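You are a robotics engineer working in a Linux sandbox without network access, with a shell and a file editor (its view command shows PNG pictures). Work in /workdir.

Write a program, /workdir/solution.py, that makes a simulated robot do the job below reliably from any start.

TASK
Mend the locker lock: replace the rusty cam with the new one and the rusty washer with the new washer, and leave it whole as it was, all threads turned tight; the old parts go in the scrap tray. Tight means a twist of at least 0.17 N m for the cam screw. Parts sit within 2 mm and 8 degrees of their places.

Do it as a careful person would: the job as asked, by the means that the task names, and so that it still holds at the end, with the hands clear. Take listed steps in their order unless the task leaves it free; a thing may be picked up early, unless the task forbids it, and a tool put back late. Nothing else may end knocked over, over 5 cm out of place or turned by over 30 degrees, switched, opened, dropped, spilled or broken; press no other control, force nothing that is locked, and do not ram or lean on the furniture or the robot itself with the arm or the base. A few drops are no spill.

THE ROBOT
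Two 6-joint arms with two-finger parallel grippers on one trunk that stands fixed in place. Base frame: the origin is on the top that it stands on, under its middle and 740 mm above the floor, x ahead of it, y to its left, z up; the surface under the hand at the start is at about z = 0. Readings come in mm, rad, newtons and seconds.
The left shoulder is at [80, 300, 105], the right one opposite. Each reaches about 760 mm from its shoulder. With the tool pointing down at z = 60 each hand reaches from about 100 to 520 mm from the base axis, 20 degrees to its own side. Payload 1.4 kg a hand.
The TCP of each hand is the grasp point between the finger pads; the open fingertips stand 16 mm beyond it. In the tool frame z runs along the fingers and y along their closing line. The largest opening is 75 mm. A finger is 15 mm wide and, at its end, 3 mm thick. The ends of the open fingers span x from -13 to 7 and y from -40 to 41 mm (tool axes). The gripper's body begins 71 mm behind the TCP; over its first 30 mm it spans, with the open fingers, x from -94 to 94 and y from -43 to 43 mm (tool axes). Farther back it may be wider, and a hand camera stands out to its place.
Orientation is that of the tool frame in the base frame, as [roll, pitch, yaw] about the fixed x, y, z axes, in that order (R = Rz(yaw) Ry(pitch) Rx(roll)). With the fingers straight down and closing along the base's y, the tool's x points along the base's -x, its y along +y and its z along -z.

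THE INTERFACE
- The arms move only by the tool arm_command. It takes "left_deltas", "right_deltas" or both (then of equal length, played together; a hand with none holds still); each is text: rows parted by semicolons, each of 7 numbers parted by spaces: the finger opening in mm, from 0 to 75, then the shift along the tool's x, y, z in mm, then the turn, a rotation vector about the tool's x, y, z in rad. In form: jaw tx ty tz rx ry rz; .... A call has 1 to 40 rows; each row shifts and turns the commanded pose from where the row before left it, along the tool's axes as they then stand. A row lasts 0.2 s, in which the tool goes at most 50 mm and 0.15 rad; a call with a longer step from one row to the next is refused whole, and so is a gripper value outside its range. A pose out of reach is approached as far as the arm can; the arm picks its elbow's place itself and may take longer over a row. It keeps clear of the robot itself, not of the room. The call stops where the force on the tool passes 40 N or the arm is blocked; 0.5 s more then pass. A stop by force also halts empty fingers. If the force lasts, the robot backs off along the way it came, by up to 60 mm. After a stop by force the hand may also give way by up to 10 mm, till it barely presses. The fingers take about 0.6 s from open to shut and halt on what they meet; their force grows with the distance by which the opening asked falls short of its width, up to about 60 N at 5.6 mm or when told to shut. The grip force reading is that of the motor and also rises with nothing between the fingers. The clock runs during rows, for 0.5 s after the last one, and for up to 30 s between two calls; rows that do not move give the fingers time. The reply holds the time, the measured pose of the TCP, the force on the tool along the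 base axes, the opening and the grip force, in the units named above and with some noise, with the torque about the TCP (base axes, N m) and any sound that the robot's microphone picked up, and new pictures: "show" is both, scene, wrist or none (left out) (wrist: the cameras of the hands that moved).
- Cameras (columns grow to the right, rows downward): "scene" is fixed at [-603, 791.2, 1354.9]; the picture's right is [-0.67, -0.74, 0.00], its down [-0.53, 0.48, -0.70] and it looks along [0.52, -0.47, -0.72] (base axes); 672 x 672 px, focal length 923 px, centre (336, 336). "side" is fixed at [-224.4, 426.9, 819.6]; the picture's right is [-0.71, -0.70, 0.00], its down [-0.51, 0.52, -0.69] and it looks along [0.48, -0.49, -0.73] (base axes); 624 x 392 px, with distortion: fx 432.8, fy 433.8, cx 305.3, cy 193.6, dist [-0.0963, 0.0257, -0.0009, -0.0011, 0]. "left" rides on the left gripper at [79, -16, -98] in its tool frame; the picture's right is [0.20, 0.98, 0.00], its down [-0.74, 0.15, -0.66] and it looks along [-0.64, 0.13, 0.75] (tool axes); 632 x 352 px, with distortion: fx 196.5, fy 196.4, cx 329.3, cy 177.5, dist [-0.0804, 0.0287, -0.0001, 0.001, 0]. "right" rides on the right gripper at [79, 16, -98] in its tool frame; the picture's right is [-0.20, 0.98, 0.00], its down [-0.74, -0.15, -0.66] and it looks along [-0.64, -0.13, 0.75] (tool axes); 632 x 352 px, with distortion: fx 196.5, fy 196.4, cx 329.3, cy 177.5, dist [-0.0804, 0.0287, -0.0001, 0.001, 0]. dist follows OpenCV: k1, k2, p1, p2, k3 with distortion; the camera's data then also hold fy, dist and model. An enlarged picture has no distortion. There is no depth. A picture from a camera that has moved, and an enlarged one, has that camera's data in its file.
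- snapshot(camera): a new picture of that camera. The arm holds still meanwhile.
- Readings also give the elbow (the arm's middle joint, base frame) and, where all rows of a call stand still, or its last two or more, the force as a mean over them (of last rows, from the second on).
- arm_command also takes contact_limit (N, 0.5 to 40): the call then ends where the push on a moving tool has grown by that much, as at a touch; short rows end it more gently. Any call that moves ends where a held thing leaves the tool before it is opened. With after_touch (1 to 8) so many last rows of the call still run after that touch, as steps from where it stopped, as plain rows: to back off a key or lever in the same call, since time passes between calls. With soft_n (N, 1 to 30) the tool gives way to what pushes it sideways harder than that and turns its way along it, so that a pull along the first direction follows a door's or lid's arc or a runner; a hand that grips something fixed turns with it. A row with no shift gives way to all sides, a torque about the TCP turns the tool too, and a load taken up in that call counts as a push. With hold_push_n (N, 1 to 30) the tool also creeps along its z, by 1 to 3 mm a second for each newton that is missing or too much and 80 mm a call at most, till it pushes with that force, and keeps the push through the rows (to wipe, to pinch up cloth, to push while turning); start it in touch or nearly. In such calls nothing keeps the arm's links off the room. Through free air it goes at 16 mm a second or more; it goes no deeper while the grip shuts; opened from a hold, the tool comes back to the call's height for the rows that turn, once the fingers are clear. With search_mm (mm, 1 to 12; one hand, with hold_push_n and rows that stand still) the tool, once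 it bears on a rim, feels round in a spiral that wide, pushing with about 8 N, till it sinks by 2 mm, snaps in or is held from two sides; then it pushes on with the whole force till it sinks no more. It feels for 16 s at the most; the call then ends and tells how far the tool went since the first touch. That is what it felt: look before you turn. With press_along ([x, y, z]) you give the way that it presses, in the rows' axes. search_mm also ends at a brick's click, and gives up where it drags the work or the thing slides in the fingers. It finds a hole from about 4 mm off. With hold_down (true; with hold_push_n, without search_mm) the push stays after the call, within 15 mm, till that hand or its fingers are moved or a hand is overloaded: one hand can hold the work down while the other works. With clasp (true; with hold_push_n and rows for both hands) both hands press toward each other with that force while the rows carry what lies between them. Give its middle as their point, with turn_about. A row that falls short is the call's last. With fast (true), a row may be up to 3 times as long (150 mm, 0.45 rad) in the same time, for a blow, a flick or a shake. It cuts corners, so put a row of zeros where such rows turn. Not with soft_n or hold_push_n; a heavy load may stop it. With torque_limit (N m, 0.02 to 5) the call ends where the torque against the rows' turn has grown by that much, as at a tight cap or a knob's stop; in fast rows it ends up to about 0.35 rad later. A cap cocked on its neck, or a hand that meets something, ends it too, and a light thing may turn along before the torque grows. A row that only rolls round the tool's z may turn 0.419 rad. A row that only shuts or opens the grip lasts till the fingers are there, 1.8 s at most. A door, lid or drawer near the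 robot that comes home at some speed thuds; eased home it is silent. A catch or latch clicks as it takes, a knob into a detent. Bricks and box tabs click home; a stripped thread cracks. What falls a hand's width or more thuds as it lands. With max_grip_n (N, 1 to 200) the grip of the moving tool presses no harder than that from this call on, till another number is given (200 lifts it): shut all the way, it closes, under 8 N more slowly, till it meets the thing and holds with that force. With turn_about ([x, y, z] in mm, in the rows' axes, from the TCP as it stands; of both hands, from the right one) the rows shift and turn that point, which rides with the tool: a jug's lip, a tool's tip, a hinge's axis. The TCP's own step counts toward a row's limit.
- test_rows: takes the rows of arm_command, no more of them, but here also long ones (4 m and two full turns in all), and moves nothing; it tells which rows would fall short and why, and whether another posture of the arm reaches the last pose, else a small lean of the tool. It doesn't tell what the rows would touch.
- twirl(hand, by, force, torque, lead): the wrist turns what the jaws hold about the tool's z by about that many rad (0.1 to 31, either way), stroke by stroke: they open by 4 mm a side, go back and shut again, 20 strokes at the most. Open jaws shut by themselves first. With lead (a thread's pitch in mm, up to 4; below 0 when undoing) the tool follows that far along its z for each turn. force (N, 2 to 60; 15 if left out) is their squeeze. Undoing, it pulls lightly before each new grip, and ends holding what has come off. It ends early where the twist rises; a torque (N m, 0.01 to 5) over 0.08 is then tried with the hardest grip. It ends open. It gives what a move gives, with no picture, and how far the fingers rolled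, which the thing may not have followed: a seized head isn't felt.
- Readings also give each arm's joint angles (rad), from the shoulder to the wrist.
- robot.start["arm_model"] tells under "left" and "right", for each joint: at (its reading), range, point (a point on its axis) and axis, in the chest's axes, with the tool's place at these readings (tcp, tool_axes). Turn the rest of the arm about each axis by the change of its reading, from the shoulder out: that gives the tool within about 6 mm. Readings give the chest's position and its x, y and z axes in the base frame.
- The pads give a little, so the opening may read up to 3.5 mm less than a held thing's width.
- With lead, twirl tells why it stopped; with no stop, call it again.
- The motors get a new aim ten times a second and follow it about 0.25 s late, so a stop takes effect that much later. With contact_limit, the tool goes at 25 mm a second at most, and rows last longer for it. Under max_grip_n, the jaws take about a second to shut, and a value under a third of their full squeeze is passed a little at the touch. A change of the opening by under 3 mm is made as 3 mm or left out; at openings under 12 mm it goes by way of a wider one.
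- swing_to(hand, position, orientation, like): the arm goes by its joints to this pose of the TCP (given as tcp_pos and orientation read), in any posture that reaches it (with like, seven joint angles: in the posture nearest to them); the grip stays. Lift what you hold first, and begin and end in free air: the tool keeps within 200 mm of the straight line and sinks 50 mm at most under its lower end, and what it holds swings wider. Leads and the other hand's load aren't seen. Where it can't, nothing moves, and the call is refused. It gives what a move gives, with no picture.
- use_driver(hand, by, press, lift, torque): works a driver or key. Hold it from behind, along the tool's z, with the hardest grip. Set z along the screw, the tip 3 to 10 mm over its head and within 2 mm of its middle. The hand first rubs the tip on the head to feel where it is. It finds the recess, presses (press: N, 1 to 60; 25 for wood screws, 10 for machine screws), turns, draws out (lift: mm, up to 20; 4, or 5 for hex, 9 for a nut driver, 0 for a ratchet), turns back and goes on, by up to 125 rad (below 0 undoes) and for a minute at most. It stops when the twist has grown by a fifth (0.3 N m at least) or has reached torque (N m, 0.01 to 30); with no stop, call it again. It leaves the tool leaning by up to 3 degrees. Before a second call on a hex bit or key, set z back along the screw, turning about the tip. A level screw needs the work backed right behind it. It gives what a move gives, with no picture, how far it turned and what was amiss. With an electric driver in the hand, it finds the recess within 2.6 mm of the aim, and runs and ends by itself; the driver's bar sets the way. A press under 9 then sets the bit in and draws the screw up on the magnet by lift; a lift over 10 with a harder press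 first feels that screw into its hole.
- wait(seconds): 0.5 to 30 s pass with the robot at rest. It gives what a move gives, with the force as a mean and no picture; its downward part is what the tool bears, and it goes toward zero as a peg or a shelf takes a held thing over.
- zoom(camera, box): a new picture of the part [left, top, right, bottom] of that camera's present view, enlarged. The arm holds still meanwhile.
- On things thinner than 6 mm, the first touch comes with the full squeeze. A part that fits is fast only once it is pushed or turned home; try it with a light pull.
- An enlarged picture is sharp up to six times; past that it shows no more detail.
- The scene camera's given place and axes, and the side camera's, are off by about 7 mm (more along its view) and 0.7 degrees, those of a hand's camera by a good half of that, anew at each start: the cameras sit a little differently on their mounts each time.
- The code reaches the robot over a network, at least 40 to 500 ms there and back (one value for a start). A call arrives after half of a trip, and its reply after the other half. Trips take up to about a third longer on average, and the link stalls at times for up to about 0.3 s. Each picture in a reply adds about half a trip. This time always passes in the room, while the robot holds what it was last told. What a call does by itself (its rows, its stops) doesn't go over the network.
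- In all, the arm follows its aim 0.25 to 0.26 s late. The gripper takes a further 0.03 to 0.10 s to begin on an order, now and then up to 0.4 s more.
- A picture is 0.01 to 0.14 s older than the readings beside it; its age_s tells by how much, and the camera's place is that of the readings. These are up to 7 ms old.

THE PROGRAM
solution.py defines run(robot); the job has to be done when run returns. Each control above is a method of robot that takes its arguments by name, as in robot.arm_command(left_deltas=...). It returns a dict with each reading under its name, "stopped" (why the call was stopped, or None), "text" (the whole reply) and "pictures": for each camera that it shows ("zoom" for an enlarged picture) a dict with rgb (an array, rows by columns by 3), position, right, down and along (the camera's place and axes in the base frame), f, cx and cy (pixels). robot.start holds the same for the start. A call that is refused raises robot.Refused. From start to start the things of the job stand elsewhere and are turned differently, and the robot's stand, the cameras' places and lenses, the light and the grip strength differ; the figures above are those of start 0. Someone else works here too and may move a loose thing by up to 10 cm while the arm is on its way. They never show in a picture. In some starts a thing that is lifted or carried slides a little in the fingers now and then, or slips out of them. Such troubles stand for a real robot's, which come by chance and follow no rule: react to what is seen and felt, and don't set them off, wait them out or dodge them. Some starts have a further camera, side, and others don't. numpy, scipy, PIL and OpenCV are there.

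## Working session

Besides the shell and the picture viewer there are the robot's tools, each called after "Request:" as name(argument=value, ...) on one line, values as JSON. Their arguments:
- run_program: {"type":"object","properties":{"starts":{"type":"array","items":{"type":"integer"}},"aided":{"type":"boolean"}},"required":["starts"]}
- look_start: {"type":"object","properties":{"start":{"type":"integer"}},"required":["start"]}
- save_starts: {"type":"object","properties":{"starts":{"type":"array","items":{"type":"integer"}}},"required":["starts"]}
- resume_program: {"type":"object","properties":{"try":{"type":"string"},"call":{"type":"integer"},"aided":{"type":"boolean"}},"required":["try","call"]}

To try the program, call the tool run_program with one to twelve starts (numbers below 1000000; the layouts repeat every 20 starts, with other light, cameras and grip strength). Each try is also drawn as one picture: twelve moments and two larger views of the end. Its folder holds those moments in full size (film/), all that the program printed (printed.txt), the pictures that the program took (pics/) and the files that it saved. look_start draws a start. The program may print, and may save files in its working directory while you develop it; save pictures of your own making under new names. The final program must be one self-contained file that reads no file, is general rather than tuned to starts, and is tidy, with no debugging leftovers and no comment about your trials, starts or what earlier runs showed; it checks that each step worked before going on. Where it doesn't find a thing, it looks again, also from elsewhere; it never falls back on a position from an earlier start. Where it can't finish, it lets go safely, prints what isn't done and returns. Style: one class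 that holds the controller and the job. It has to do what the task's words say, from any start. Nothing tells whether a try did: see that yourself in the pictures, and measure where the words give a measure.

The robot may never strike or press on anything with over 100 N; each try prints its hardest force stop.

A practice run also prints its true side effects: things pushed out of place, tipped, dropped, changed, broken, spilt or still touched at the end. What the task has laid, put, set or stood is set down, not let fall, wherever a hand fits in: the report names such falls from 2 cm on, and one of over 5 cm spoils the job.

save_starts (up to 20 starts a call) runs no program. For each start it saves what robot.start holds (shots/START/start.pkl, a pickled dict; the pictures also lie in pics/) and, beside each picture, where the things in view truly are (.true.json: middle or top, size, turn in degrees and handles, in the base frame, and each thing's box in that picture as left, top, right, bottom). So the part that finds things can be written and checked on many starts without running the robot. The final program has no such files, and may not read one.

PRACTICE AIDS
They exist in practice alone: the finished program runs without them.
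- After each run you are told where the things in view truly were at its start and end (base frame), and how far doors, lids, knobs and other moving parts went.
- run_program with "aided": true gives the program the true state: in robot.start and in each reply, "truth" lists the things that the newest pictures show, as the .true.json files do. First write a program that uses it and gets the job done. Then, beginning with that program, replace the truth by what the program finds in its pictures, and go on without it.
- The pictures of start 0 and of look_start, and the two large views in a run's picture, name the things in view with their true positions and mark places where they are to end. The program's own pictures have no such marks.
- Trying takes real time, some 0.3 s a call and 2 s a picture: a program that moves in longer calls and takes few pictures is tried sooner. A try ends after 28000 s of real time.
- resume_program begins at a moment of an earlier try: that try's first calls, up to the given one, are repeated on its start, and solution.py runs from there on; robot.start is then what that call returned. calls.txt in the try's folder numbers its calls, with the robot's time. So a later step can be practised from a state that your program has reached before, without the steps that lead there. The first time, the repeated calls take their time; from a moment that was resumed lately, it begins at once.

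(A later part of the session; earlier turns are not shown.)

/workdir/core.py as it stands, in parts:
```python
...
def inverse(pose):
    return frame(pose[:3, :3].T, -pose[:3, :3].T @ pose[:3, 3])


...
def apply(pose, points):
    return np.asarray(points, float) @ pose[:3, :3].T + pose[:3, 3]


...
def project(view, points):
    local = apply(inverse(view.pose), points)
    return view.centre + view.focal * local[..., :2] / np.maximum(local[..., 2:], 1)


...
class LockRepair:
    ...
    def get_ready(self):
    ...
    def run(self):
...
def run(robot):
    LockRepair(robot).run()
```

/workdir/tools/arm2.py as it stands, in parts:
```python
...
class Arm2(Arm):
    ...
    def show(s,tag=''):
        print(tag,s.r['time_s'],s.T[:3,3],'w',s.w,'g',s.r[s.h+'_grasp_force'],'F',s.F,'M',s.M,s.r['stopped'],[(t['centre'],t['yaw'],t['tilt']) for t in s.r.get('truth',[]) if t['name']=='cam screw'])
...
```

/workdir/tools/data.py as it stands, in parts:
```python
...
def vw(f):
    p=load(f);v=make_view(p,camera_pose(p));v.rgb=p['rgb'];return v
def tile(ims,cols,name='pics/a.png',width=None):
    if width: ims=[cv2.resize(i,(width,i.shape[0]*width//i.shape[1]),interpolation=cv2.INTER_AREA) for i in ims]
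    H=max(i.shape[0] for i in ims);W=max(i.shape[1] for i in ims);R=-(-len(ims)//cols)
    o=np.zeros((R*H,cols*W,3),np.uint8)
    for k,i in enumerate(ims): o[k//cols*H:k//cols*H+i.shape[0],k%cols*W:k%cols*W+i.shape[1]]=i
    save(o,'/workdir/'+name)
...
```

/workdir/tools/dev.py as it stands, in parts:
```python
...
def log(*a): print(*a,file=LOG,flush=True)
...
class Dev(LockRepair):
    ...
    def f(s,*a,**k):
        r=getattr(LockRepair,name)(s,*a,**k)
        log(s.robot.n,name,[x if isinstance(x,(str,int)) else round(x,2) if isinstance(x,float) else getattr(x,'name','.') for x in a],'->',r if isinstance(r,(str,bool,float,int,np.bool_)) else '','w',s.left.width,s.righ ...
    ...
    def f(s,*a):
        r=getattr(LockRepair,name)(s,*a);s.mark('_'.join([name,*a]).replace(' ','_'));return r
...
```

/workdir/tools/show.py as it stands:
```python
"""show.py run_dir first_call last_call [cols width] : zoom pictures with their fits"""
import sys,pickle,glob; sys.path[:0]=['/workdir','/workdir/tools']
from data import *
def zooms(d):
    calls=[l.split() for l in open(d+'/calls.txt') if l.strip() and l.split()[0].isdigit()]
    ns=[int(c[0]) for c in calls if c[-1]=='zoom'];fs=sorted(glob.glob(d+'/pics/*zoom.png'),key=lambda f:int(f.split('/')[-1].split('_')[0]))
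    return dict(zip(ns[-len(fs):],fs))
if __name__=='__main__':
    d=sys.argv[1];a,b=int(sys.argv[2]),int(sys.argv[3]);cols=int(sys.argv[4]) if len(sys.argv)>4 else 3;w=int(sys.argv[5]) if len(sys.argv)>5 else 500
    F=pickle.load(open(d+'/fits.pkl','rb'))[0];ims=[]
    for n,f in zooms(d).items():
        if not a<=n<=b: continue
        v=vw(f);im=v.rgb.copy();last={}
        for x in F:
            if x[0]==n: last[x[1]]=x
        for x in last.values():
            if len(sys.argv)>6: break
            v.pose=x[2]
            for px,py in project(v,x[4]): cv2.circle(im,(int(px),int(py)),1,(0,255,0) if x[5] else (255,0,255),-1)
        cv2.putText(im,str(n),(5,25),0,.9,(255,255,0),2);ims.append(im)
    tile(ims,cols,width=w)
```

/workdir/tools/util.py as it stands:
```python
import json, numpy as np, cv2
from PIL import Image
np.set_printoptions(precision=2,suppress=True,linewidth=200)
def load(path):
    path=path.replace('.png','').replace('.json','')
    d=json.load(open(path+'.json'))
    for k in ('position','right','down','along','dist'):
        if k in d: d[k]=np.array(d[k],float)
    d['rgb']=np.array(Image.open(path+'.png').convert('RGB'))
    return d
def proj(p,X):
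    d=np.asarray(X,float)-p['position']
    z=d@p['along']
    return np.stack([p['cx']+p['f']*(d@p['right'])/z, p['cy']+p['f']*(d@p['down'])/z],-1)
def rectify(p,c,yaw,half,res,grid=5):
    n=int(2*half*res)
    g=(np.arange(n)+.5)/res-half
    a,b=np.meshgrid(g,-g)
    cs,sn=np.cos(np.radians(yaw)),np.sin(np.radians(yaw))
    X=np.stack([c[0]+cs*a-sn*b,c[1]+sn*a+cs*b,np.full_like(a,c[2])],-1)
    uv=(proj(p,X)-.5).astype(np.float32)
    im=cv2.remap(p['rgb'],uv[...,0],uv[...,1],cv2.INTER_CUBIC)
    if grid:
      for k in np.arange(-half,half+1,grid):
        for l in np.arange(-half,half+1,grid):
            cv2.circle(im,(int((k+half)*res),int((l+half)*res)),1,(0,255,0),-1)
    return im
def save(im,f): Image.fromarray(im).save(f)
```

```bash
cd /workdir; cat > tools/seg.sh <<'EOF'
#!/bin/bash
awk -v a=$2 -v b=$3 '$1>=a && $1<=b' /workdir/runs/$1/log.txt | cut -c1-${4:-130} | sed 's/np.float64//g; s/  */ /g'
EOF
chmod +x tools/seg.sh; tools/seg.sh 049_start78 1 22; python3 tools/show.py runs/049_start78 10 22 3 420; tools/seg.sh 049_start73 435 496
```

```text
3 fit ? OK 0.86 1.00 [213.34 181.51 136.16] yaw 169.7 [ 0.4 -1.4]
3 calibrate ['left'] -> w 59.9 75.1 t 4.2
5 red (array([358.2, 239.3, 34.3]), 114)
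6 fit CAM OK 0.93 0.73 [189.45 39.93 23. ] yaw 59.6 [-0.9 1.1]
7 fit WASHER OK 0.90 0.72 [174.62 -49.41 15.82] yaw 72.2 [-0.8 1.3]
8 fit BOARD OK 0.75 0.78 [199.41 5.35 10.87] yaw 59.3 [-0.7 1.3]
12 fit ? OK 0.84 1.00 [ 214.14 -183.63 136.98] yaw -169.4 [0.3 1.5]
12 calibrate ['right'] -> w 59.9 59.9 t 15.3
14 fit STACK OK 0.59 0.42 [ 290.85 -136.91 59.6 ] yaw 169.6 [ 3.3 -1.3]
16 fit STACK NO 0.41 0.63 [ 301.39 -142.25 55.03] yaw 178.8 [1.5 4.3]
17 fit STACK NO 0.47 0.64 [ 301.5 -142.23 54.39] yaw 177.8 [0.9 3.4]
18 fit STACK NO 0.49 0.63 [ 302.16 -144.55 60.58] yaw 164.9 [2.9 6.4]
22 withdraw [] -> w 69.9 59.9 t 31.0
435 let_go ['right', 36] -> w 60.0 36.2 t 559.2
435 seat ['right'] -> True w 60.0 36.2 t 559.2
435 MARK fit_new_new_cam 559.2
438 fit BOARD OK 0.82 0.65 [ 176.77 -160.05 5.55] yaw 54.8 [3.8 0.1]
441 trim True 2 [ -0.1 0.7 -12.4] -> [ 0.11 -0.1 0.96] [ 1. -1.1 -0.3]
442 fit BLOCK OK 0.56 0.42 [ 207.16 -179.26 17.66] yaw 54.4 [ 4. -0.4]
442 fit SCREW OK 0.72 0.62 [ 205.27 -179.56 17.82] yaw 54.4 [ 4. -0.4]
442 screw height 0.03 []
443 trim True 1 [ 0.4 0. -8.1] -> [0.91 0.56 0.59] [ 2. -1.9 0.2]
444 fit BLOCK NO 0.49 0.37 [ 208.26 -179.56 17.73] yaw 54.1 [ 3.9 -0.5]
445 fit BLOCK NO 0.30 0.70 [ 209.37 -193.75 9.19] yaw 63.8 [1.1 3.4]
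446 fit BLOCK NO 0.34 0.70 [ 208.65 -193.29 7.74] yaw 56.6 [ 3.4 -0.9]
446 screw height 0 []
449 fit BOARD OK 0.82 0.69 [ 177.01 -159.68 5.55] yaw 54.6 [3.8 0.2]
454 trim True 4 [ -0.9 0.4 -13.4] -> [1.01 0.68 1.17] [ 0.6 -0.9 -0.1]
455 fit BLOCK OK 0.59 0.43 [ 207.42 -179.31 17.7 ] yaw 54.4 [ 4.1 -0.2]
455 fit SCREW OK 0.72 0.62 [ 205.55 -179.63 17.88] yaw 54.4 [ 4.1 -0.1]
455 screw height 0.04 []
456 trim True 1 [ 1.2 0.5 -8.1] -> [ 0.49 0.57 -0.13] [ 1.3 -1.4 0.1]
457 fit BLOCK NO 0.46 0.39 [ 207.64 -178.6 17.75] yaw 54.4 [ 4. -0.4]
458 fit BLOCK NO 0.43 0.36 [ 206.71 -180.05 17.9 ] yaw 54.3 [ 4. -0.5]
459 fit BLOCK NO 0.42 0.36 [ 205.49 -179.82 16.24] yaw 55.7 [ 4.6 -0.2]
459 screw height 0 []
462 fit BOARD OK 0.82 0.69 [ 177.04 -159.76 5.37] yaw 54.6 [3.8 0.1]
465 trim True 2 [ -0.1 0.5 -11.2] -> [-0.43 -0.37 -1.11] [ 0.9 -1.1 -0. ]
466 fit BLOCK OK 0.56 0.44 [ 207.86 -179.91 17.75] yaw 54.3 [ 4.2 -0.2]
466 fit SCREW OK 0.70 0.62 [ 205.96 -180.19 17.91] yaw 54.3 [ 4.1 -0.2]
466 screw height 0.02 []
467 trim True 1 [ 0.2 -1. -10. ] -> [-0.24 -0.24 -0.02] [ 2.3 -1.9 0. ]
468 fit BLOCK NO 0.43 0.36 [ 207.44 -179.04 17.8 ] yaw 55.0 [4.7 0.3]
469 fit BLOCK NO 0.40 0.36 [ 205.95 -180.31 17.16] yaw 56.0 [5.3 1. ]
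470 fit BLOCK NO 0.44 0.36 [ 206.59 -180.16 17.67] yaw 52.7 [ 2.8 -2.6]
470 screw height 0 []
473 fit BOARD OK 0.82 0.68 [ 177.1 -159.72 5.43] yaw 54.6 [3.7 0.2]
476 trim True 2 [ -0.7 0.3 -12.2] -> [0.41 0.32 0.87] [ 0.9 -1.4 -0. ]
477 fit BLOCK OK 0.55 0.43 [ 207.57 -179.87 17.7 ] yaw 54.2 [ 4.1 -0.3]
477 fit SCREW OK 0.70 0.62 [ 205.67 -180.17 17.87] yaw 54.2 [ 4.1 -0.3]
477 screw height 0.03 []
478 trim True 1 [ 0.6 -0.3 -8.1] -> [1.14 0.82 1.03] [ 2.2 -1.9 0.1]
479 fit BLOCK NO 0.48 0.40 [ 207.7 -179.82 17.46] yaw 55.2 [5. 0.6]
480 fit BLOCK NO 0.34 0.34 [ 203.52 -178.67 13.62] yaw 56.8 [0.9 5.4]
481 fit BLOCK NO 0.48 0.34 [ 205.23 -181.42 16.05] yaw 59.0 [8. 4.1]
481 screw height 0 []
484 fit BOARD OK 0.83 0.68 [ 177.03 -159.97 5.7 ] yaw 54.6 [3.8 0.2]
487 trim True 2 [ 0.6 0.8 -10.7] -> [ 0.13 0.68 -1.04] [ 0.7 -1. -0.1]
488 fit BLOCK OK 0.57 0.45 [ 207.97 -179.94 17.7 ] yaw 54.2 [ 4.1 -0.3]
488 fit SCREW OK 0.70 0.62 [ 206.05 -180.23 17.86] yaw 54.2 [ 4.1 -0.2]
488 screw height 0.03 []
489 trim True 1 [ 0.7 0.1 -10.2] -> [ 0.23 1.08 -0.48] [ 2.2 -1.9 0.1]
490 fit BLOCK NO 0.46 0.39 [ 207.72 -179.65 17.21] yaw 54.2 [ 4.4 -0.5]
491 fit BLOCK NO 0.40 0.36 [ 206.97 -181.49 17.97] yaw 53.0 [ 3.2 -1.7]
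492 fit BLOCK NO 0.43 0.35 [ 205.14 -180.36 15.08] yaw 58.0 [6.4 2. ]
492 screw height 0 []
496 withdraw [] -> w 70.1 34.3 t 640.0
```

View /workdir/pics/a.png

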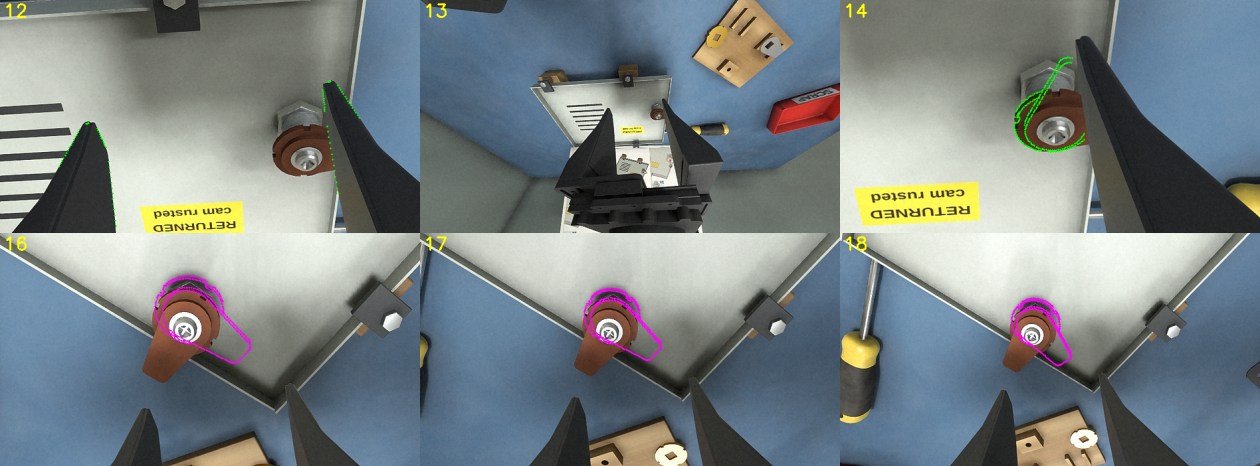

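```bash
cd /workdir; python3 - <<'EOF'
import sys; sys.path[:0]=['/workdir','/workdir/tools']
import subprocess
from data import *
ims=[]
for a,b in ((150,154),(438,444)):
    subprocess.run(f'python3 tools/show.py runs/049_start73 {a} {b} 3 420',shell=True);ims.append(cv2.imread('pics/a.png')[:240,:,::-1])
tile(ims,1)
EOF
tools/seg.sh 049_start73 146 171 | grep -v trim | head -20
```

```text
146 twist 210 {'pull': 14} did 208.6 rise 12.7 w 9.1 -0.04 58.8 
146 MARK unscrew 292.5
149 plan right cost 18.1 h0 l0 open 38 slack 15
152 fit BOARD OK 0.87 0.58 [ 176.85 -159.28 7.81] yaw 54.7 [ 3.9 -0.7]
154 fit LOOSE_SCREW OK 0.73 0.32 [ 205.46 -180.59 47.8 ] yaw 71.4 [ 3.9 -0.7]
154 fit BLOCK OK 0.89 0.63 [ 206.03 -179.35 20.73] yaw 54.6 [ 3.9 -1. ]
156 fit LOOSE_SCREW OK 0.74 0.32 [ 205.72 -180.39 39.11] yaw 71.3 [ 4.1 -0.4]
156 fit BLOCK OK 0.91 0.50 [ 207.46 -179.42 20.46] yaw 54.3 [ 3.8 -0.8]
159 fit BLOCK OK 0.88 0.50 [ 206.97 -179.74 20.64] yaw 54.5 [ 3.8 -0.8]
159 tip [ 1.1 -0.4 3.2]
161 fit BLOCK OK 0.94 0.32 [ 207.13 -180.07 20.94] yaw 54.4 [ 3.9 -0.8]
161 tip [-0.9 0.5 0. ]
163 fit BLOCK OK 0.94 0.32 [ 207.26 -180.06 21.06] yaw 54.3 [ 3.8 -0.9]
163 tip [-0.3 -0.1 0.8]
165 fit BLOCK OK 0.89 0.43 [ 207.04 -180.31 20.77] yaw 54.3 [ 3.9 -0.8]
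165 tip [ 1.2 -0.9 -0.8]
167 fit BLOCK OK 0.94 0.31 [ 207.35 -180.02 20.87] yaw 54.4 [ 3.8 -0.8]
167 tip [-0.7 0.3 -3.4]
167 lower_screw ['.', '.', (71.51)] -> True w 60.0 9.1 t 319.9
171 let_go ['right', 24] -> w 60.0 24.0 t 325.7
```

View /workdir/pics/a.png

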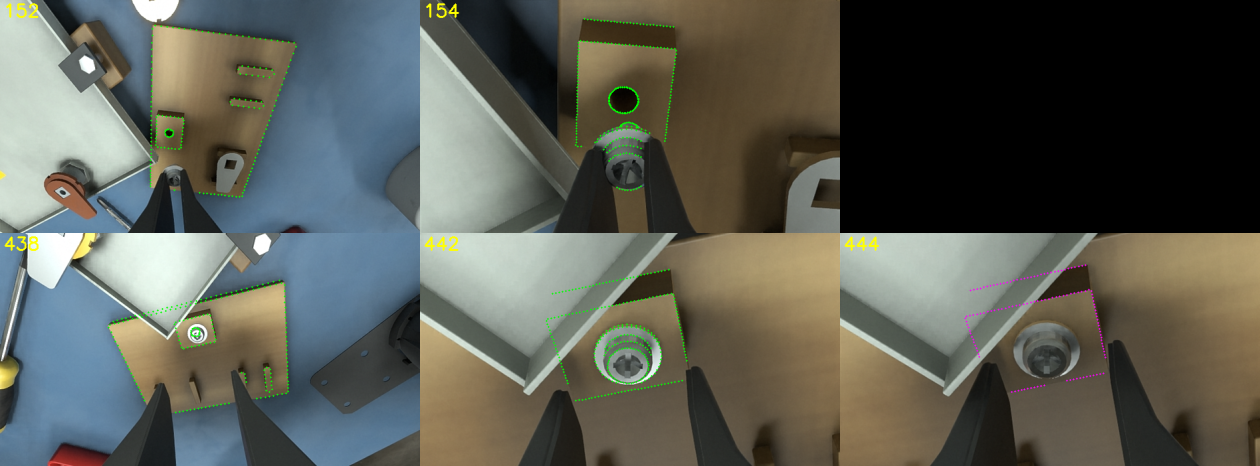

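```bash
cd /workdir; tools/seg.sh 049_start67 194 374 | grep -v "fit SPINDLE\|trim True 1 \|trim False 1 " | head -90
```

```text
194 red (array([297. , 295.4, 34.2]), 121)
194 find ['left', 'tray'] -> w 42.0 9.6 t 385.9
194 in_tray ['rusty washer'] -> True w 42.0 9.6 t 385.9
194 MARK scrap_rusty_washer 385.9
194 plan None
195 plan left cost 122.0 h150 l44 open 46 slack 15
197 fit WASHER OK 0.81 0.72 [ 88.84 -15.54 11.15] yaw 44.7 [-16.7 0.4]
198 fit BOARD OK 0.68 0.28 [148.96 37.24 4.08] yaw 83.0 [ 3.6 -3.7]
199 plan left cost 123.6 h150 l44 open 46 slack 8
201 fit WASHER OK 0.80 0.73 [ 89.21 -13.53 10.63] yaw 44.1 [-16.4 0. ]
206 trim True 5 [ -2.2 -1.8 -10. ] -> [-0.69 0.22 0.4 ] [-0.7 0.1 0.1]
207 fit WASHER NO 0.77 0.73 [ 88.74 -13.59 10.62] yaw 44.3 [-16.5 -0. ]
207 pick ['.', 'new washer'] -> False w 46.1 9.6 t 408.4
209 fit WASHER OK 0.80 0.73 [89.9 -9.32 8.2 ] yaw 43.7 [-16.3 -1.1]
209 find ['left', 'new washer'] -> w 46.1 9.6 t 410.8
226 plan None
230 plan left cost 132.4 h150 l44 open 46 slack 15
232 fit WASHER OK 0.81 0.73 [ 89.48 -13.9 10.33] yaw 44.7 [-16.7 0.2]
233 fit BOARD OK 0.65 0.28 [137.26 36.55 -5.6 ] yaw 86.3 [-1.9 1.3]
235 plan left cost 125.8 h150 l44 open 46 slack 8
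237 fit WASHER NO 0.80 0.73 [ 89.38 -13.67 10.64] yaw 44.4 [-16.5 0.1]
237 pick ['.', 'new washer'] -> False w 46.1 9.6 t 422.5
239 fit WASHER OK 0.82 0.73 [ 88.11 -10.93 10.25] yaw 43.7 [-16.2 -1.1]
239 find ['left', 'new washer'] -> w 46.1 9.6 t 424.8
254 plan None
256 plan left cost 128.5 h135 l44 open 46 slack 15
258 fit WASHER OK 0.84 0.72 [ 90.54 -12.18 9.86] yaw 44.2 [-17.4 -0.1]
259 fit BOARD NO 0.54 0.34 [162.14 19.72 -5.26] yaw -5.5 [ 1.4 -2.5]
261 plan left cost 128.4 h135 l44 open 46 slack 8
263 fit WASHER OK 0.81 0.72 [ 90.88 -12.12 10.91] yaw 44.1 [-17.5 -0.3]
265 trim True 2 [-2.6 -3.8 -8.8] -> [ 0.07 0.15 -0.06] [-0.8 -0.5 0.5]
266 fit WASHER OK 0.78 0.73 [ 89.91 -12.28 11.21] yaw 44.0 [-17.5 -0.3]
268 trim True 2 [-0.7 -1. -5.1] -> [-0.2 -0.05 -0.06] [-1. -0.5 0.3]
269 fit WASHER NO 0.78 0.73 [ 89.51 -12.59 10.76] yaw 44.1 [-17.5 -0.2]
269 pick ['.', 'new washer'] -> False w 46.1 9.6 t 443.1
271 fit WASHER OK 0.82 0.73 [ 95.24 -10.28 7.64] yaw 44.1 [-17.4 -0.7]
271 find ['left', 'new washer'] -> w 46.1 9.6 t 445.6
288 plan None
291 plan left cost 131.5 h165 l44 open 46 slack 15
293 fit WASHER OK 0.81 0.72 [ 88.45 -16.28 11.09] yaw 45.0 [-15.8 0.7]
294 fit BOARD OK 0.91 0.27 [153.48 42.65 10.35] yaw 86.0 [ 0.1 -0.2]
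295 plan left cost 132.6 h135 l37 open 46 slack 8
297 fit WASHER OK 0.85 0.72 [ 90.65 -14.41 11.06] yaw 44.6 [-17.3 0.6]
299 fit WASHER OK 0.84 0.72 [ 91.2 -13.69 11.93] yaw 44.8 [-17.4 0.6]
301 trim True 2 [-2.9 -2.2 -8.8] -> [ 0.53 -0.84 -0.61] [-1.4 -0.5 0.5]
302 fit WASHER OK 0.83 0.72 [ 90.49 -13.19 12.04] yaw 44.7 [-17.5 0.4]
303 SOUND left hand out of reach, approached as far as the arm can: row 1 (row 1: the arm would meet the robot's body; short by 6.
307 trim True 5 [-0.2 -1.5 -6. ] -> [0.3 0.11 0.22] [-1.2 -0.3 0.3]
308 fit WASHER OK 0.82 0.72 [ 89.82 -13.94 12.03] yaw 44.6 [-17.5 0.5]
310 trim True 2 [-2.1 -1.6 -0.1] -> [-0.68 0.63 -0.24] [-1. -0.1 0.2]
312 pick ['.', 'new washer'] -> True w 30.4 9.6 t 476.5
312 seat ['left'] -> False w 30.4 9.6 t 476.5
315 fit BOARD OK 0.83 0.54 [154.89 30.1 9.32] yaw 85.8 [-1.2 1. ]
321 let_go ['left', 42] -> w 42.6 9.6 t 493.1
321 lay_down ['left', 'board'] -> True w 42.6 9.6 t 493.1
324 fit WASHER OK 0.81 0.67 [170.01 -9.27 15.1 ] yaw 158.8 [-0.4 0.3]
324 find ['left', 'new washer'] -> w 60.6 9.6 t 495.5
324 regain ['left', 'new washer'] -> w 60.6 9.6 t 495.5
340 plan left cost 27.0 h120 l15 open 39 slack 15
342 fit WASHER OK 0.82 0.71 [169.84 -13.89 15.7 ] yaw -110.9 [-0.2 1.7]
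343 fit BOARD OK 0.89 0.48 [151.51 30.22 11.13] yaw 85.9 [-0. 1.4]
344 plan left cost 30.2 h120 l15 open 46 slack 8
346 fit WASHER OK 0.81 0.71 [169.16 -10.94 15.26] yaw 159.1 [0.4 1.4]
348 fit WASHER OK 0.82 0.72 [168.88 -10.97 15.53] yaw 159.0 [0.4 1.3]
350 fit WASHER OK 0.82 0.72 [169.25 -10.61 15.58] yaw 159.0 [0.4 1.2]
350 trim True 0 [-0.6 -0.5 0. ] -> [-0.63 -0.48 0.01] [-1.4 -0.3 -0.3]
352 pick ['.', 'new washer'] -> True w 30.2 9.6 t 513.4
355 fit WASHER OK 0.85 0.61 [293.47 -86.43 98.09] yaw -175.4 [-0.1 1. ]
355 fit BARE_LOCK OK 0.78 0.94 [295.79 -92.72 65.34] yaw -174.8 [0.1 1.1]
360 trim True 4 [ 1.4 -2.6 -3.8] -> [ 0.58 -0.13 0.06] [-0.5 -0.5 -0. ]
362 fit WASHER OK 0.77 0.62 [295.45 -91.89 66.98] yaw -174.8 [0.6 0.3]
364 fit WASHER OK 0.80 0.62 [296.36 -92.59 66.56] yaw -174.8 [0.6 0.4]
366 fit WASHER OK 0.79 0.62 [295.93 -92.72 65.48] yaw -175.0 [0.7 0.2]
366 steer 3 -1.2,-0.0,1.7 -0.5,0.0,1.2 z 0.1 []
371 fit WASHER NO 0.73 0.62 [295.91 -92.86 61.34] yaw -171.5 [-0.4 1.5]
371 fit WASHER OK 0.73 0.62 [295.92 -92.87 61.34] yaw -171.5 [-0.4 1.5]
371 fit BORE OK 0.84 1.00 [295.83 -92.68 64.33] yaw -171.5 [-0.4 1.5]
371 press_home True [(125.7), (117.8), (133.4), (129.6)] [] [0.5, -2.5, 6.3] t 539.6
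374 let_go ['left', 44] -> w 44.1 9.6 t 544.0
374 seat ['left'] -> True w 44.1 9.6 t 544.0
374 MARK fit_new_new_washer 544.0
```

```bash
cd /workdir; tools/seg.sh 049_start67 374 720 400 | grep -v "fit SPINDLE\|trim \|fit CAM OK" | head -70
```

```text
374 let_go ['left', 44] -> w 44.1 9.6 t 544.0
374 seat ['left'] -> True w 44.1 9.6 t 544.0
374 MARK fit_new_new_washer 544.0
390 plan left cost 28.9 h180 l15 open 31 slack 15
393 fit BOARD OK 0.88 0.56 [156.44 34.27 10.53] yaw 85.5 [-0.2 0.9]
394 plan left cost 17.1 h180 l15 open 38 slack 8
414 pick ['.', 'new cam'] -> True w 22.6 9.6 t 575.9
417 fit CAM NO 0.47 0.64 [274.52 -92.4 99.61] yaw 94.4 [0. 3.5]
417 fit LOCK_WITH_WASHER OK 0.86 0.67 [295.79 -88.25 64.37] yaw 97.6 [0. 1.1]
451 steer 14 -1.6,1.9,4.3 none none -0.9,-0.1,4.2 0.8,0.7,4.3 0.8,0.3,4.2 -1.0,-0.2,3.3 1.5,0.6,4.6 -1.0,-0.3,3.2 -1.1,-0.4,2.5 0.6,0.3,3.3 0.1,0.1,3.1 -0.0,-0.0,3.1 -0.1,0.0,3.0 z 2.9 []
456 fit CAM NO 0.58 0.61 [293.69 -87.08 68.71] yaw 99.2 [-0.8 -0.9]
456 press_home False [(98.4), (89.3), (105.6), (102.6)] [] [0.5, -1.5, 8.2] t 621.1
488 steer 14 -2.3,1.0,4.1 -0.5,0.4,3.8 0.0,-0.2,3.6 -1.3,-0.3,2.7 none -1.0,0.6,3.5 -0.8,-0.2,3.2 -0.4,-0.0,3.2 -1.3,-0.2,2.2 none none none none 0.1,1.4,3.5 z 3.3 []
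493 fit CAM NO 0.55 0.61 [293.7 -87.25 69.11] yaw 100.0 [-1.6 -1.4]
493 press_home False [(102.4), (93.2), (109.8), (106.3)] [] [-1.2, -0.4, 5.9] t 655.6
496 fit LOCK_WITH_WASHER OK 0.87 0.46 [295.44 -88.39 65.43] yaw 98.6 [0.3 0.9]
513 steer 5 -3.2,0.7,2.4 0.4,0.6,2.6 -0.9,-0.1,2.0 -0.3,-0.1,2.1 0.1,0.1,2.1 z 2.1 []
518 fit BORE OK 0.66 1.00 [294.6 -89.14 65.97] yaw 100.3 [0.7 0.8]
518 press_home False [(106.4), (97.2), (113.1), (110.0)] [] [-0.6, -2.5, 7.2] t 686.3
555 steer 14 -3.0,0.8,3.7 -1.2,0.4,3.8 -1.1,0.4,3.7 2.7,0.6,5.6 -1.0,-0.4,3.7 -1.1,-0.3,2.9 -0.9,-0.2,3.1 -0.1,0.1,3.3 -0.3,0.0,3.2 -0.4,0.0,3.1 -0.5,-0.0,3.0 -0.7,-0.0,2.7 -0.8,-0.0,2.5 -0.7,-0.1,2.8 z 3.1 []
560 fit BORE OK 0.63 1.00 [294.09 -89.44 66. ] yaw 100.8 [0.2 1.5]
560 press_home False [(108.3), (99.0), (114.7), (111.7)] [] [0.8, -1.7, 7.6] t 726.0
563 fit LOCK_WITH_WASHER OK 0.88 0.39 [296.24 -89.8 64.55] yaw 96.4 [-0.5 1.3]
595 steer 14 -2.6,1.6,3.4 -0.9,0.6,3.1 -0.6,-0.1,3.1 0.0,0.1,3.2 -0.0,0.0,3.1 -0.8,-0.1,2.5 -0.8,-0.1,2.5 -1.2,-0.1,1.9 -1.2,-0.1,2.2 -1.2,-0.1,1.9 -1.2,-0.1,2.2 -1.2,-0.0,2.1 -1.1,-0.0,2.1 -1.1,0.0,2.0 z 2.6 []
600 fit BORE OK 0.62 1.00 [294.17 -89.42 66.29] yaw 100.4 [0.5 1.4]
600 press_home False [(107.8), (99.0), (114.6), (111.2)] [] [-0.7, -1.1, 6.1] t 765.7
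636 steer 14 -1.3,1.5,3.5 -1.3,0.9,3.4 -0.4,-0.7,5.2 -0.3,0.6,3.0 -0.6,0.2,2.8 -1.3,-0.1,2.0 -1.3,-0.1,2.0 -1.2,-0.1,2.0 -1.2,-0.0,2.2 -1.3,-0.0,2.1 -1.2,0.0,2.2 -1.3,-0.0,2.1 -1.2,0.0,2.2 -1.2,0.0,2.0 z 2.4 []
641 fit BORE OK 0.66 1.00 [294.26 -89.44 65.99] yaw 100.6 [-0.1 1.6]
641 press_home False [(107.6), (98.4), (114.4), (111.0)] [] [0.7, -2.9, 7.7] t 804.8
642 seat ['left'] -> False w 22.6 9.6 t 806.4
645 fit BOARD OK 0.71 0.57 [160.99 29.29 8.81] yaw 85.1 [-1.8 1. ]
651 let_go ['left', 34] -> w 33.6 9.6 t 820.3
651 lay_down ['left', 'board'] -> True w 33.6 9.6 t 820.3
654 find ['left', 'new cam'] -> w 59.7 9.6 t 822.8
654 regain ['left', 'new cam'] -> w 59.7 9.6 t 822.8
670 plan left cost 18.9 h180 l15 open 38 slack 15
673 fit BOARD OK 0.85 0.62 [157.3 28.86 10.59] yaw 85.2 [-0.1 1.5]
674 plan left cost 23.8 h180 l15 open 38 slack 8
690 pick ['.', 'new cam'] -> True w 22.6 9.6 t 849.2
693 fit LOCK_WITH_WASHER OK 0.81 0.64 [295.51 -88.39 64.51] yaw 95.4 [-0.1 1.1]
712 steer 6 -2.0,0.7,3.1 -1.3,0.1,2.2 -2.1,-0.5,0.9 -2.2,-0.5,1.0 -2.4,-0.3,0.7 z 0.6 []
717 fit BORE OK 0.71 1.00 [296.05 -88.96 64.5 ] yaw 99.7 [0.7 0.9]
717 press_home True [(91.4), (82.9), (98.9), (95.5)] [] [0.1, -2.2, 8.2] t 882.5
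720 let_go ['left', 36] -> w 35.4 9.6 t 886.2
720 seat ['left'] -> True w 35.4 9.6 t 886.2
720 MARK fit_new_new_cam 886.2
```

```bash
cd /workdir; tools/seg.sh 049_start67 394 460 | grep -v "trim " | awk 'NR<12 || NR>34' | head -30; python3 - <<'EOF'
import sys; sys.path[:0]=['/workdir','/workdir/tools']
from data import *; from show import zooms
d='runs/049_start67';F=pickle.load(open(d+'/fits.pkl','rb'))[0];Z=zooms(d);ims=[]
for n in (417,446,450,456,513,518):
    n=min(Z,key=lambda k:abs(k-n));v=vw(Z[n]);im=v.rgb.copy();last={x[1]:x for x in F if x[0]==n}
    for x in last.values():
        v.pose=x[2]
        for px,py in project(v,x[4]): cv2.circle(im,(int(px),int(py)),1,(0,255,0) if x[1]=='CAM' else (255,0,255),-1)
    h,w=im.shape[:2];im=im[:,w//5:w*4//5].copy();cv2.putText(im,str(n),(5,25),0,.9,(255,255,0),2);ims.append(im)
tile(ims,3,width=420)
EOF
```

```text
394 plan left cost 17.1 h180 l15 open 38 slack 8
396 fit CAM OK 0.90 0.68 [133.69 62.29 22.38] yaw 85.4 [0.4 0.9]
402 fit CAM OK 0.93 0.71 [134.38 62.7 22.14] yaw 85.6 [0.4 0.8]
408 fit CAM OK 0.93 0.71 [133.67 62.54 22.4 ] yaw 85.4 [0.3 0.8]
414 pick ['.', 'new cam'] -> True w 22.6 9.6 t 575.9
417 fit CAM NO 0.47 0.64 [274.52 -92.4 99.61] yaw 94.4 [0. 3.5]
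417 fit CAM OK 0.87 0.60 [273.69 -90.63 104.07] yaw 94.6 [-0.1 2.1]
417 fit LOCK_WITH_WASHER OK 0.86 0.67 [295.79 -88.25 64.37] yaw 97.6 [0. 1.1]
424 fit CAM OK 0.89 0.61 [296.6 -86.67 68.65] yaw 97.3 [0.1 0.2]
424 fit SPINDLE OK 0.78 0.46 [294.98 -88.57 65.88] yaw 97.5 [0. 1.1]
426 fit CAM OK 0.85 0.61 [294.9 -88.17 68.6 ] yaw 97.6 [0.2 0.4]
450 fit CAM OK 0.84 0.61 [295.05 -90.46 67.4 ] yaw 97.8 [0.3 0.8]
450 fit SPINDLE OK 0.58 0.33 [295.04 -90.61 64.6 ] yaw 97.6 [0. 1.1]
451 steer 14 -1.6,1.9,4.3 none none -0.9,-0.1,4.2 0.8,0.7,4.3 0.8,0.3,4.2 -1.0,-0.2,3.3 1.5,0.6,4.6 -1.0,-0.3,3.2 -1.1,-0.4,2.5 
456 fit CAM NO 0.58 0.61 [293.69 -87.08 68.71] yaw 99.2 [-0.8 -0.9]
456 fit CAM OK 0.78 0.62 [295.01 -90.1 65.92] yaw 98.3 [0.2 1.5]
456 press_home False [(98.4), (89.3), (105.6), (102.6)] [] [0.5, -1.5, 8.2] t 621.1
```

View /workdir/pics/a.png

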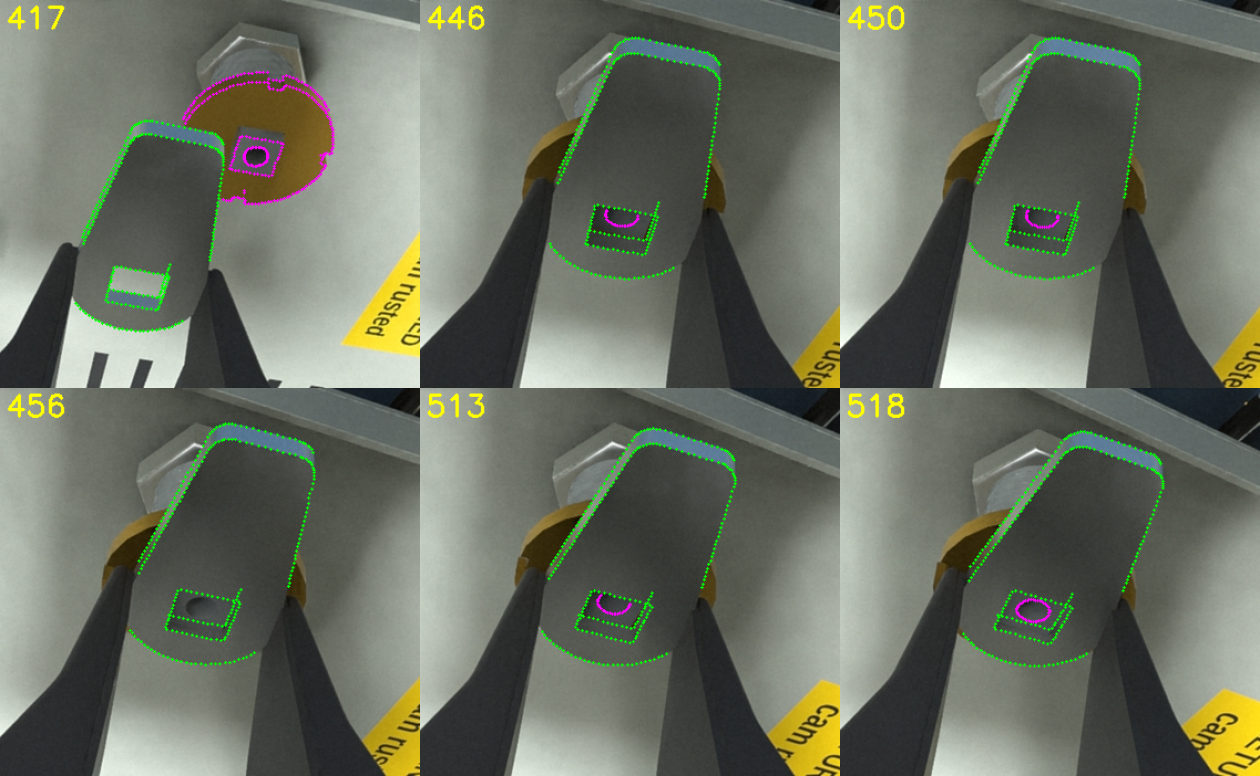

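```bash
cd /workdir; cat > /tmp/depth.py <<'EOF'
import sys,re; sys.path[:0]=['/workdir','/workdir/tools']
from data import *
import types
class U(pickle.Unpickler):
    def find_class(s,m,n):
        try: return super().find_class(m,n)
        except Exception: return types.SimpleNamespace
for d in sorted(glob.glob(f'/workdir/runs/{sys.argv[1]}_*')):
    try: J=U(open(d+'/get_ready.pkl','rb')).load()
    except Exception: continue
    F=pickle.load(open(d+'/fits.pkl','rb'))[0];hand=None;prev=0
    for l in open(d+'/log.txt'):
        if ' plan ' in l and 'None' not in l: hand=J[l.split()[2]];plan=' '.join(l.split()[5:7])
        m=re.match(r"(\d+) pick \['.', '(.*)'\] -> (\w+)",l)
        if m:
            n=int(m[1]);ok=[f for f in F if f[5] and f[1] in('CAM','WASHER','?')]
            def dep(f):
                P=inverse(f[3])@f[2]@inverse(hand.mount);t=apply(P,[(x,0,16) for x in(-4.2,7)]);c=apply(P,(1.4,0,16));return f'{-t[:,2].min():.1f}({np.hypot(*c[:2]):.1f})'
            before=[dep(f) for f in ok if prev<f[0]<n][-3:];after=[dep(f) for f in ok if n<f[0]<n+14][:3] if 'new' in m[2] or m[3]=='False' else []
            print(d[-2:],n,hand.name[0],m[2],plan,m[3],before,'->',after);prev=n
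EOF
python3 /tmp/depth.py 049 | tr -d "',"; echo; python3 /tmp/depth.py 048 | tr -d "'," | grep new
```

```text
63 164 l rusty cam h180 l10 True [-12.8(2.4) -4.5(0.2) 3.4(1.7)] -> []
63 188 l rusty washer h180 l5 True [-8.6(1.2) -4.0(1.0) 3.8(0.6)] -> []
63 212 l new washer h270 l10 True [-14.4(2.0) -3.7(0.7) 2.2(2.1)] -> [2.9(1.9) 2.7(1.8) 2.8(1.8)]
63 268 l new cam h180 l10 False [-14.0(0.4) -4.6(1.4) 2.6(0.7)] -> [-82.7(5.3) -43.1(9.0) -36.3(10.5)]
63 293 l new cam h270 l5 False [-13.7(13.2) -4.9(11.0) -0.0(10.5)] -> [-85.3(10.4) -42.1(10.0) -36.4(11.8)]
63 318 l new cam h270 l5 True [-12.7(13.8) -3.5(10.3) 1.5(10.3)] -> [2.5(11.1) 2.3(11.0) 2.3(11.0)]
66 174 r rusty cam h0 l0 True [-13.8(1.2) -3.6(1.0) 1.8(0.8)] -> []
66 199 r rusty washer h270 l0 True [-11.7(0.8) -1.8(0.7) 4.2(0.5)] -> []
66 226 r new washer h30 l10 False [-39.7(15.9) -14.2(8.0)] -> [-88.4(35.9) -39.4(18.7) -14.1(8.3)]
66 246 r new washer h30 l10 False [-88.4(35.9) -39.4(18.7) -14.1(8.3)] -> [-88.1(36.1) -40.0(19.2) -14.2(5.1)]
66 274 r new washer h45 l10 True [-14.2(5.1) -4.0(2.1) 0.9(2.3)] -> [2.7(0.4) 2.6(0.5) 2.8(0.4)]
66 320 r new cam h0 l0 True [-14.7(1.4) -3.7(0.9) 2.1(2.0)] -> [3.3(0.6) 3.2(0.7) 2.9(0.9)]
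67 160 l rusty cam h180 l15 True [-9.2(0.8) -2.7(1.5) 2.0(1.2)] -> []
67 185 l rusty washer h180 l15 True [-6.9(0.1) -1.4(0.3) 4.4(0.2)] -> []
67 207 l new washer h150 l44 False [-22.6(9.4) -13.0(2.4)] -> [-73.0(117.6)]
67 237 l new washer h150 l44 False [-73.0(117.6) -33.5(13.8)] -> [-68.2(133.0)]
67 269 l new washer h135 l44 False [-42.1(14.8) -11.5(4.6) -2.4(1.3)] -> [-59.6(96.0)]
67 312 l new washer h135 l37 True [-11.5(3.1) -3.4(2.0) 3.6(2.0)] -> [-100.6(30.5)]
67 352 l new washer h120 l15 True [-13.6(2.6) -3.8(2.3) 2.8(2.1)] -> [2.7(2.2) 2.7(2.1) 2.7(2.1)]
67 414 l new cam h180 l15 True [-14.3(2.5) -3.4(1.8) 3.3(1.0)] -> [4.1(1.0) 4.3(1.3) 4.3(1.2)]
67 690 l new cam h180 l15 True [-13.6(2.2) -2.8(1.9) 2.6(1.4)] -> [2.6(1.9) 2.6(1.8)]
68 156 l rusty cam h180 l20 True [-8.4(3.1) -5.1(4.2) 2.9(3.2)] -> []
68 189 l rusty washer h195 l15 True [-12.7(5.1) -1.0(3.1) 2.9(4.7)] -> []
68 236 r new washer h345 l10 False [-42.8(16.1)] -> [-99.7(60.1) -42.1(4.3) -14.5(2.9)]
68 265 r new washer h90 l10 True [-14.5(2.9) -4.5(2.9) 1.6(2.6)] -> [2.8(0.8) 2.7(0.9) 2.7(0.9)]
68 294 l new cam h180 l20 False [-3.4(6.1) -3.4(6.1) -3.6(6.4)] -> [-83.9(288.4) -31.4(5.1) -18.1(6.4)]
68 315 r new cam h0 l0 True [-12.8(1.5) -4.7(1.6) 2.7(0.7)] -> [3.0(0.5) 2.9(0.4) 3.0(0.5)]
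73 188 r rusty cam h0 l0 True [-13.3(3.3) -3.5(1.0) 2.3(1.5)] -> []
73 221 r rusty washer h270 l0 True [-11.8(1.9) -0.7(0.7) 4.9(0.6)] -> []
73 355 r new washer h15 l10 True [-13.6(3.6) -4.7(2.3) 2.3(2.8)] -> [2.5(2.4) 2.4(2.5) 2.4(2.4)]
73 395 r new cam h0 l0 True [-12.7(2.9) -5.0(0.8) 2.6(1.0)] -> [3.6(0.5) 3.3(0.2) 3.3(0.2)]
76 167 r rusty cam h0 l0 True [-13.6(1.7) -4.2(0.8) 1.8(0.9)] -> []
76 194 r rusty washer h0 l0 True [-11.6(2.8) -0.7(1.4) 4.2(1.2)] -> []
76 222 r new washer h60 l0 True [-12.2(1.5) -4.6(1.1) 2.2(0.7)] -> [2.7(0.2) 2.5(0.4) 2.8(0.3)]
76 261 r new cam h0 l0 True [-12.4(2.0) -3.5(0.6) 2.1(0.6)] -> [3.0(1.0) 2.8(0.9)]
79 140 l rusty cam h180 l15 False [-11.1(3.7) -5.1(3.4) 1.6(4.1)] -> [-58.7(12.0) -36.0(11.8) -33.3(8.1)]
79 146 l rusty cam h180 l15 False [-58.7(12.0) -36.0(11.8)] -> [-33.3(8.1) -19.6(11.0) -38.4(9.4)]
79 152 l rusty cam h180 l10 False [-33.3(8.1) -19.6(11.0)] -> [-38.4(9.4) -55.3(5.2)]
79 158 l rusty cam h90 l10 False [-38.4(9.4) -55.3(5.2)] -> [-44.9(226.4) -34.6(34.9) -9.7(13.1)]
79 187 l rusty cam h270 l30 True [-9.7(13.1) -2.6(12.5) 2.4(11.8)] -> []
79 214 l rusty washer h210 l10 True [-9.4(4.1) -0.6(2.7) 4.3(2.5)] -> []
79 238 l new washer h345 l25 True [-10.1(6.6) -3.2(5.0) 1.9(4.3)] -> [2.3(3.3) 2.6(3.7)]
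79 484 l new cam h180 l15 False [2.9(5.5) -33.7(15.4) -11.9(4.9)] -> [-81.0(7.3) -40.8(2.1) -13.1(4.0)]
79 503 l new cam h180 l15 False [-81.0(7.3) -40.8(2.1) -13.1(4.0)] -> [-79.3(6.9)]

40 231 l new washer (8) cost True [-30.2(5.8) -15.3(1.2) -2.5(2.1)] -> [2.2(2.0) 2.4(2.0) 2.4(2.0)]
40 375 l new cam (8) cost True [-38.6(6.5) -14.6(1.4) -3.0(2.7)] -> [2.4(2.7) 2.6(2.9) 2.6(2.8)]
42 395 r new washer (8) cost True [-30.9(3.9) -13.9(2.6) -4.8(0.9)] -> [2.0(0.5) 2.2(0.4) 2.1(0.5)]
42 428 r new cam (8) cost True [-37.5(8.4) -13.7(3.4) -3.6(1.2)] -> [3.1(0.6) 3.1(0.5) 2.7(0.3)]
43 221 l new washer (8) cost True [-39.7(17.4) -14.1(1.3) -4.3(3.0)] -> [2.3(3.3) 2.2(3.2) 2.2(3.3)]
43 276 l new cam (8) cost False [-41.0(8.1) -15.5(1.7) -4.1(4.0)] -> [-83.1(12.7) -42.1(5.0) -36.6(8.6)]
43 294 l new cam (8) cost True [-36.6(8.6) -13.5(12.7) -5.2(10.5)] -> [2.8(10.6) 2.6(10.7) 2.6(10.7)]
45 243 r new washer (8) cost True [-39.4(9.2) -12.9(2.4) -4.7(1.1)] -> [2.1(0.6) 2.1(0.7) 2.2(0.6)]
45 286 r new cam (8) cost True [-49.5(22.1) -13.7(1.8) -4.0(1.9)] -> [2.7(0.7) 2.4(1.0) 2.4(0.9)]
47 189 r new washer (15) cost False [] -> [-78.9(216.2)]
47 209 r new washer (15) cost False [-78.9(216.2)] -> [-78.5(215.8)]
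47 230 r new washer (15) cost False [-78.5(215.8)] -> [-78.0(214.6)]
47 255 r new washer (15) cost False [-78.0(214.6)] -> [-77.4(214.5)]
47 280 r new washer (15) cost False [-77.4(214.5)] -> [-77.4(215.1)]
47 303 r new washer (15) cost False [-77.4(215.1)] -> [-77.6(216.7)]
47 324 r new washer (15) cost False [-77.6(216.7)] -> [-77.8(215.1)]
53 309 r new washer (8) cost True [-45.2(5.8) -14.3(3.9) -3.3(1.3)] -> [2.6(0.0) 2.5(0.1) 2.3(0.1)]
53 366 r new cam (8) cost True [-44.6(6.4) -14.3(3.0) -4.0(1.0)] -> [3.1(0.2) 3.1(0.2) 2.8(0.1)]
58 436 r new washer (8) cost True [-44.7(11.6) -13.7(4.0) -5.9(0.8)] -> [2.7(1.3) 2.5(1.5)]
58 479 r new cam (8) cost True [-50.1(2.8) -13.0(5.7) -5.6(2.1)] -> [2.6(0.7) 2.7(0.6) 2.6(0.6)]
```

```bash
cd /workdir; tools/seg.sh 049_start63 251 293 | grep -v "fit BOARD"; sed -n '263,269p' runs/049_start63/calls.txt; python3 tools/show.py runs/049_start63 258 293 4 320
```

```text
251 let_go ['left', 44] -> w 44.2 9.0 t 425.6
251 seat ['left'] -> True w 44.2 9.0 t 425.6
251 MARK fit_new_new_washer 425.6
251 plan left cost 14.4 h180 l10 open 38 slack 15
253 fit CAM OK 0.82 0.72 [269.36 169.2 20.06] yaw 82.6 [-1.3 -2.2]
254 plan left cost 12.9 h180 l10 open 38 slack 8
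256 fit CAM OK 0.91 0.72 [267.91 168.58 19.96] yaw 82.7 [-0.3 -2.1]
257 trim True 1 [ -0.1 -1.7 -10. ] -> [-0.29 0.03 -0.56] [-0.9 -0.8 0.4]
258 fit CAM OK 0.91 0.72 [268.02 168.4 20.08] yaw 82.7 [-0.1 -2.3]
263 trim True 5 [ 0.5 -0.2 -6.7] -> [ 0.27 -0.18 0.66] [-0.9 -1.1 -0. ]
264 fit CAM OK 0.90 0.72 [267.23 167.16 20.02] yaw 82.5 [ 0.1 -2.3]
268 trim False 4 [ 0.4 -1.4 -0.4] -> [-1.32 0.57 -3.63] [-0. -0.2 -0.1]
268 pick ['.', 'new cam'] -> False w 38.2 9.2 t 447.1
270 fit CAM OK 0.90 0.59 [266.22 173.04 22.07] yaw 82.6 [-0.8 -3.6]
270 find ['left', 'new cam'] -> w 38.2 9.2 t 448.6
270 plan left cost 15.9 h180 l10 open 38 slack 15
272 fit CAM OK 0.81 0.72 [269.04 169.31 20.05] yaw 82.4 [-1.6 -2.3]
273 plan left cost 13.2 h270 l5 open 59 slack 8
275 fit CAM OK 0.93 0.69 [268.68 167.91 18.8 ] yaw 83.0 [ 0.1 -2. ]
277 fit CAM OK 0.92 0.69 [267.6 166.45 18.9 ] yaw 82.6 [ 0.3 -1.8]
279 trim True 2 [-0.2 -2.4 -9.7] -> [-0.26 0.14 -0.54] [-0.3 -0.9 -0.3]
280 fit CAM OK 0.91 0.69 [267.44 166.12 19.05] yaw 82.5 [ 0.3 -1.7]
288 trim True 8 [-0.7 -0.1 -6.9] -> [-0.01 0.56 -1.71] [-0.1 -0.3 -0.1]
289 fit CAM OK 0.92 0.69 [267.32 165.47 18.74] yaw 82.5 [ 0.3 -1.8]
293 trim False 4 [-0.3 0.2 -3. ] -> [-1.4 0.48 -3.32] [ 0.5 0.3 -0. ]
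293 pick ['.', 'new cam'] -> False w 60.2 9.0 t 477.4
263 442.1 s arm_command
264 442.2 s zoom
265 443.6 s arm_command
266 444.8 s arm_command
267 445.9 s arm_command
268 447.1 s arm_command
269 448.6 s arm_command
```

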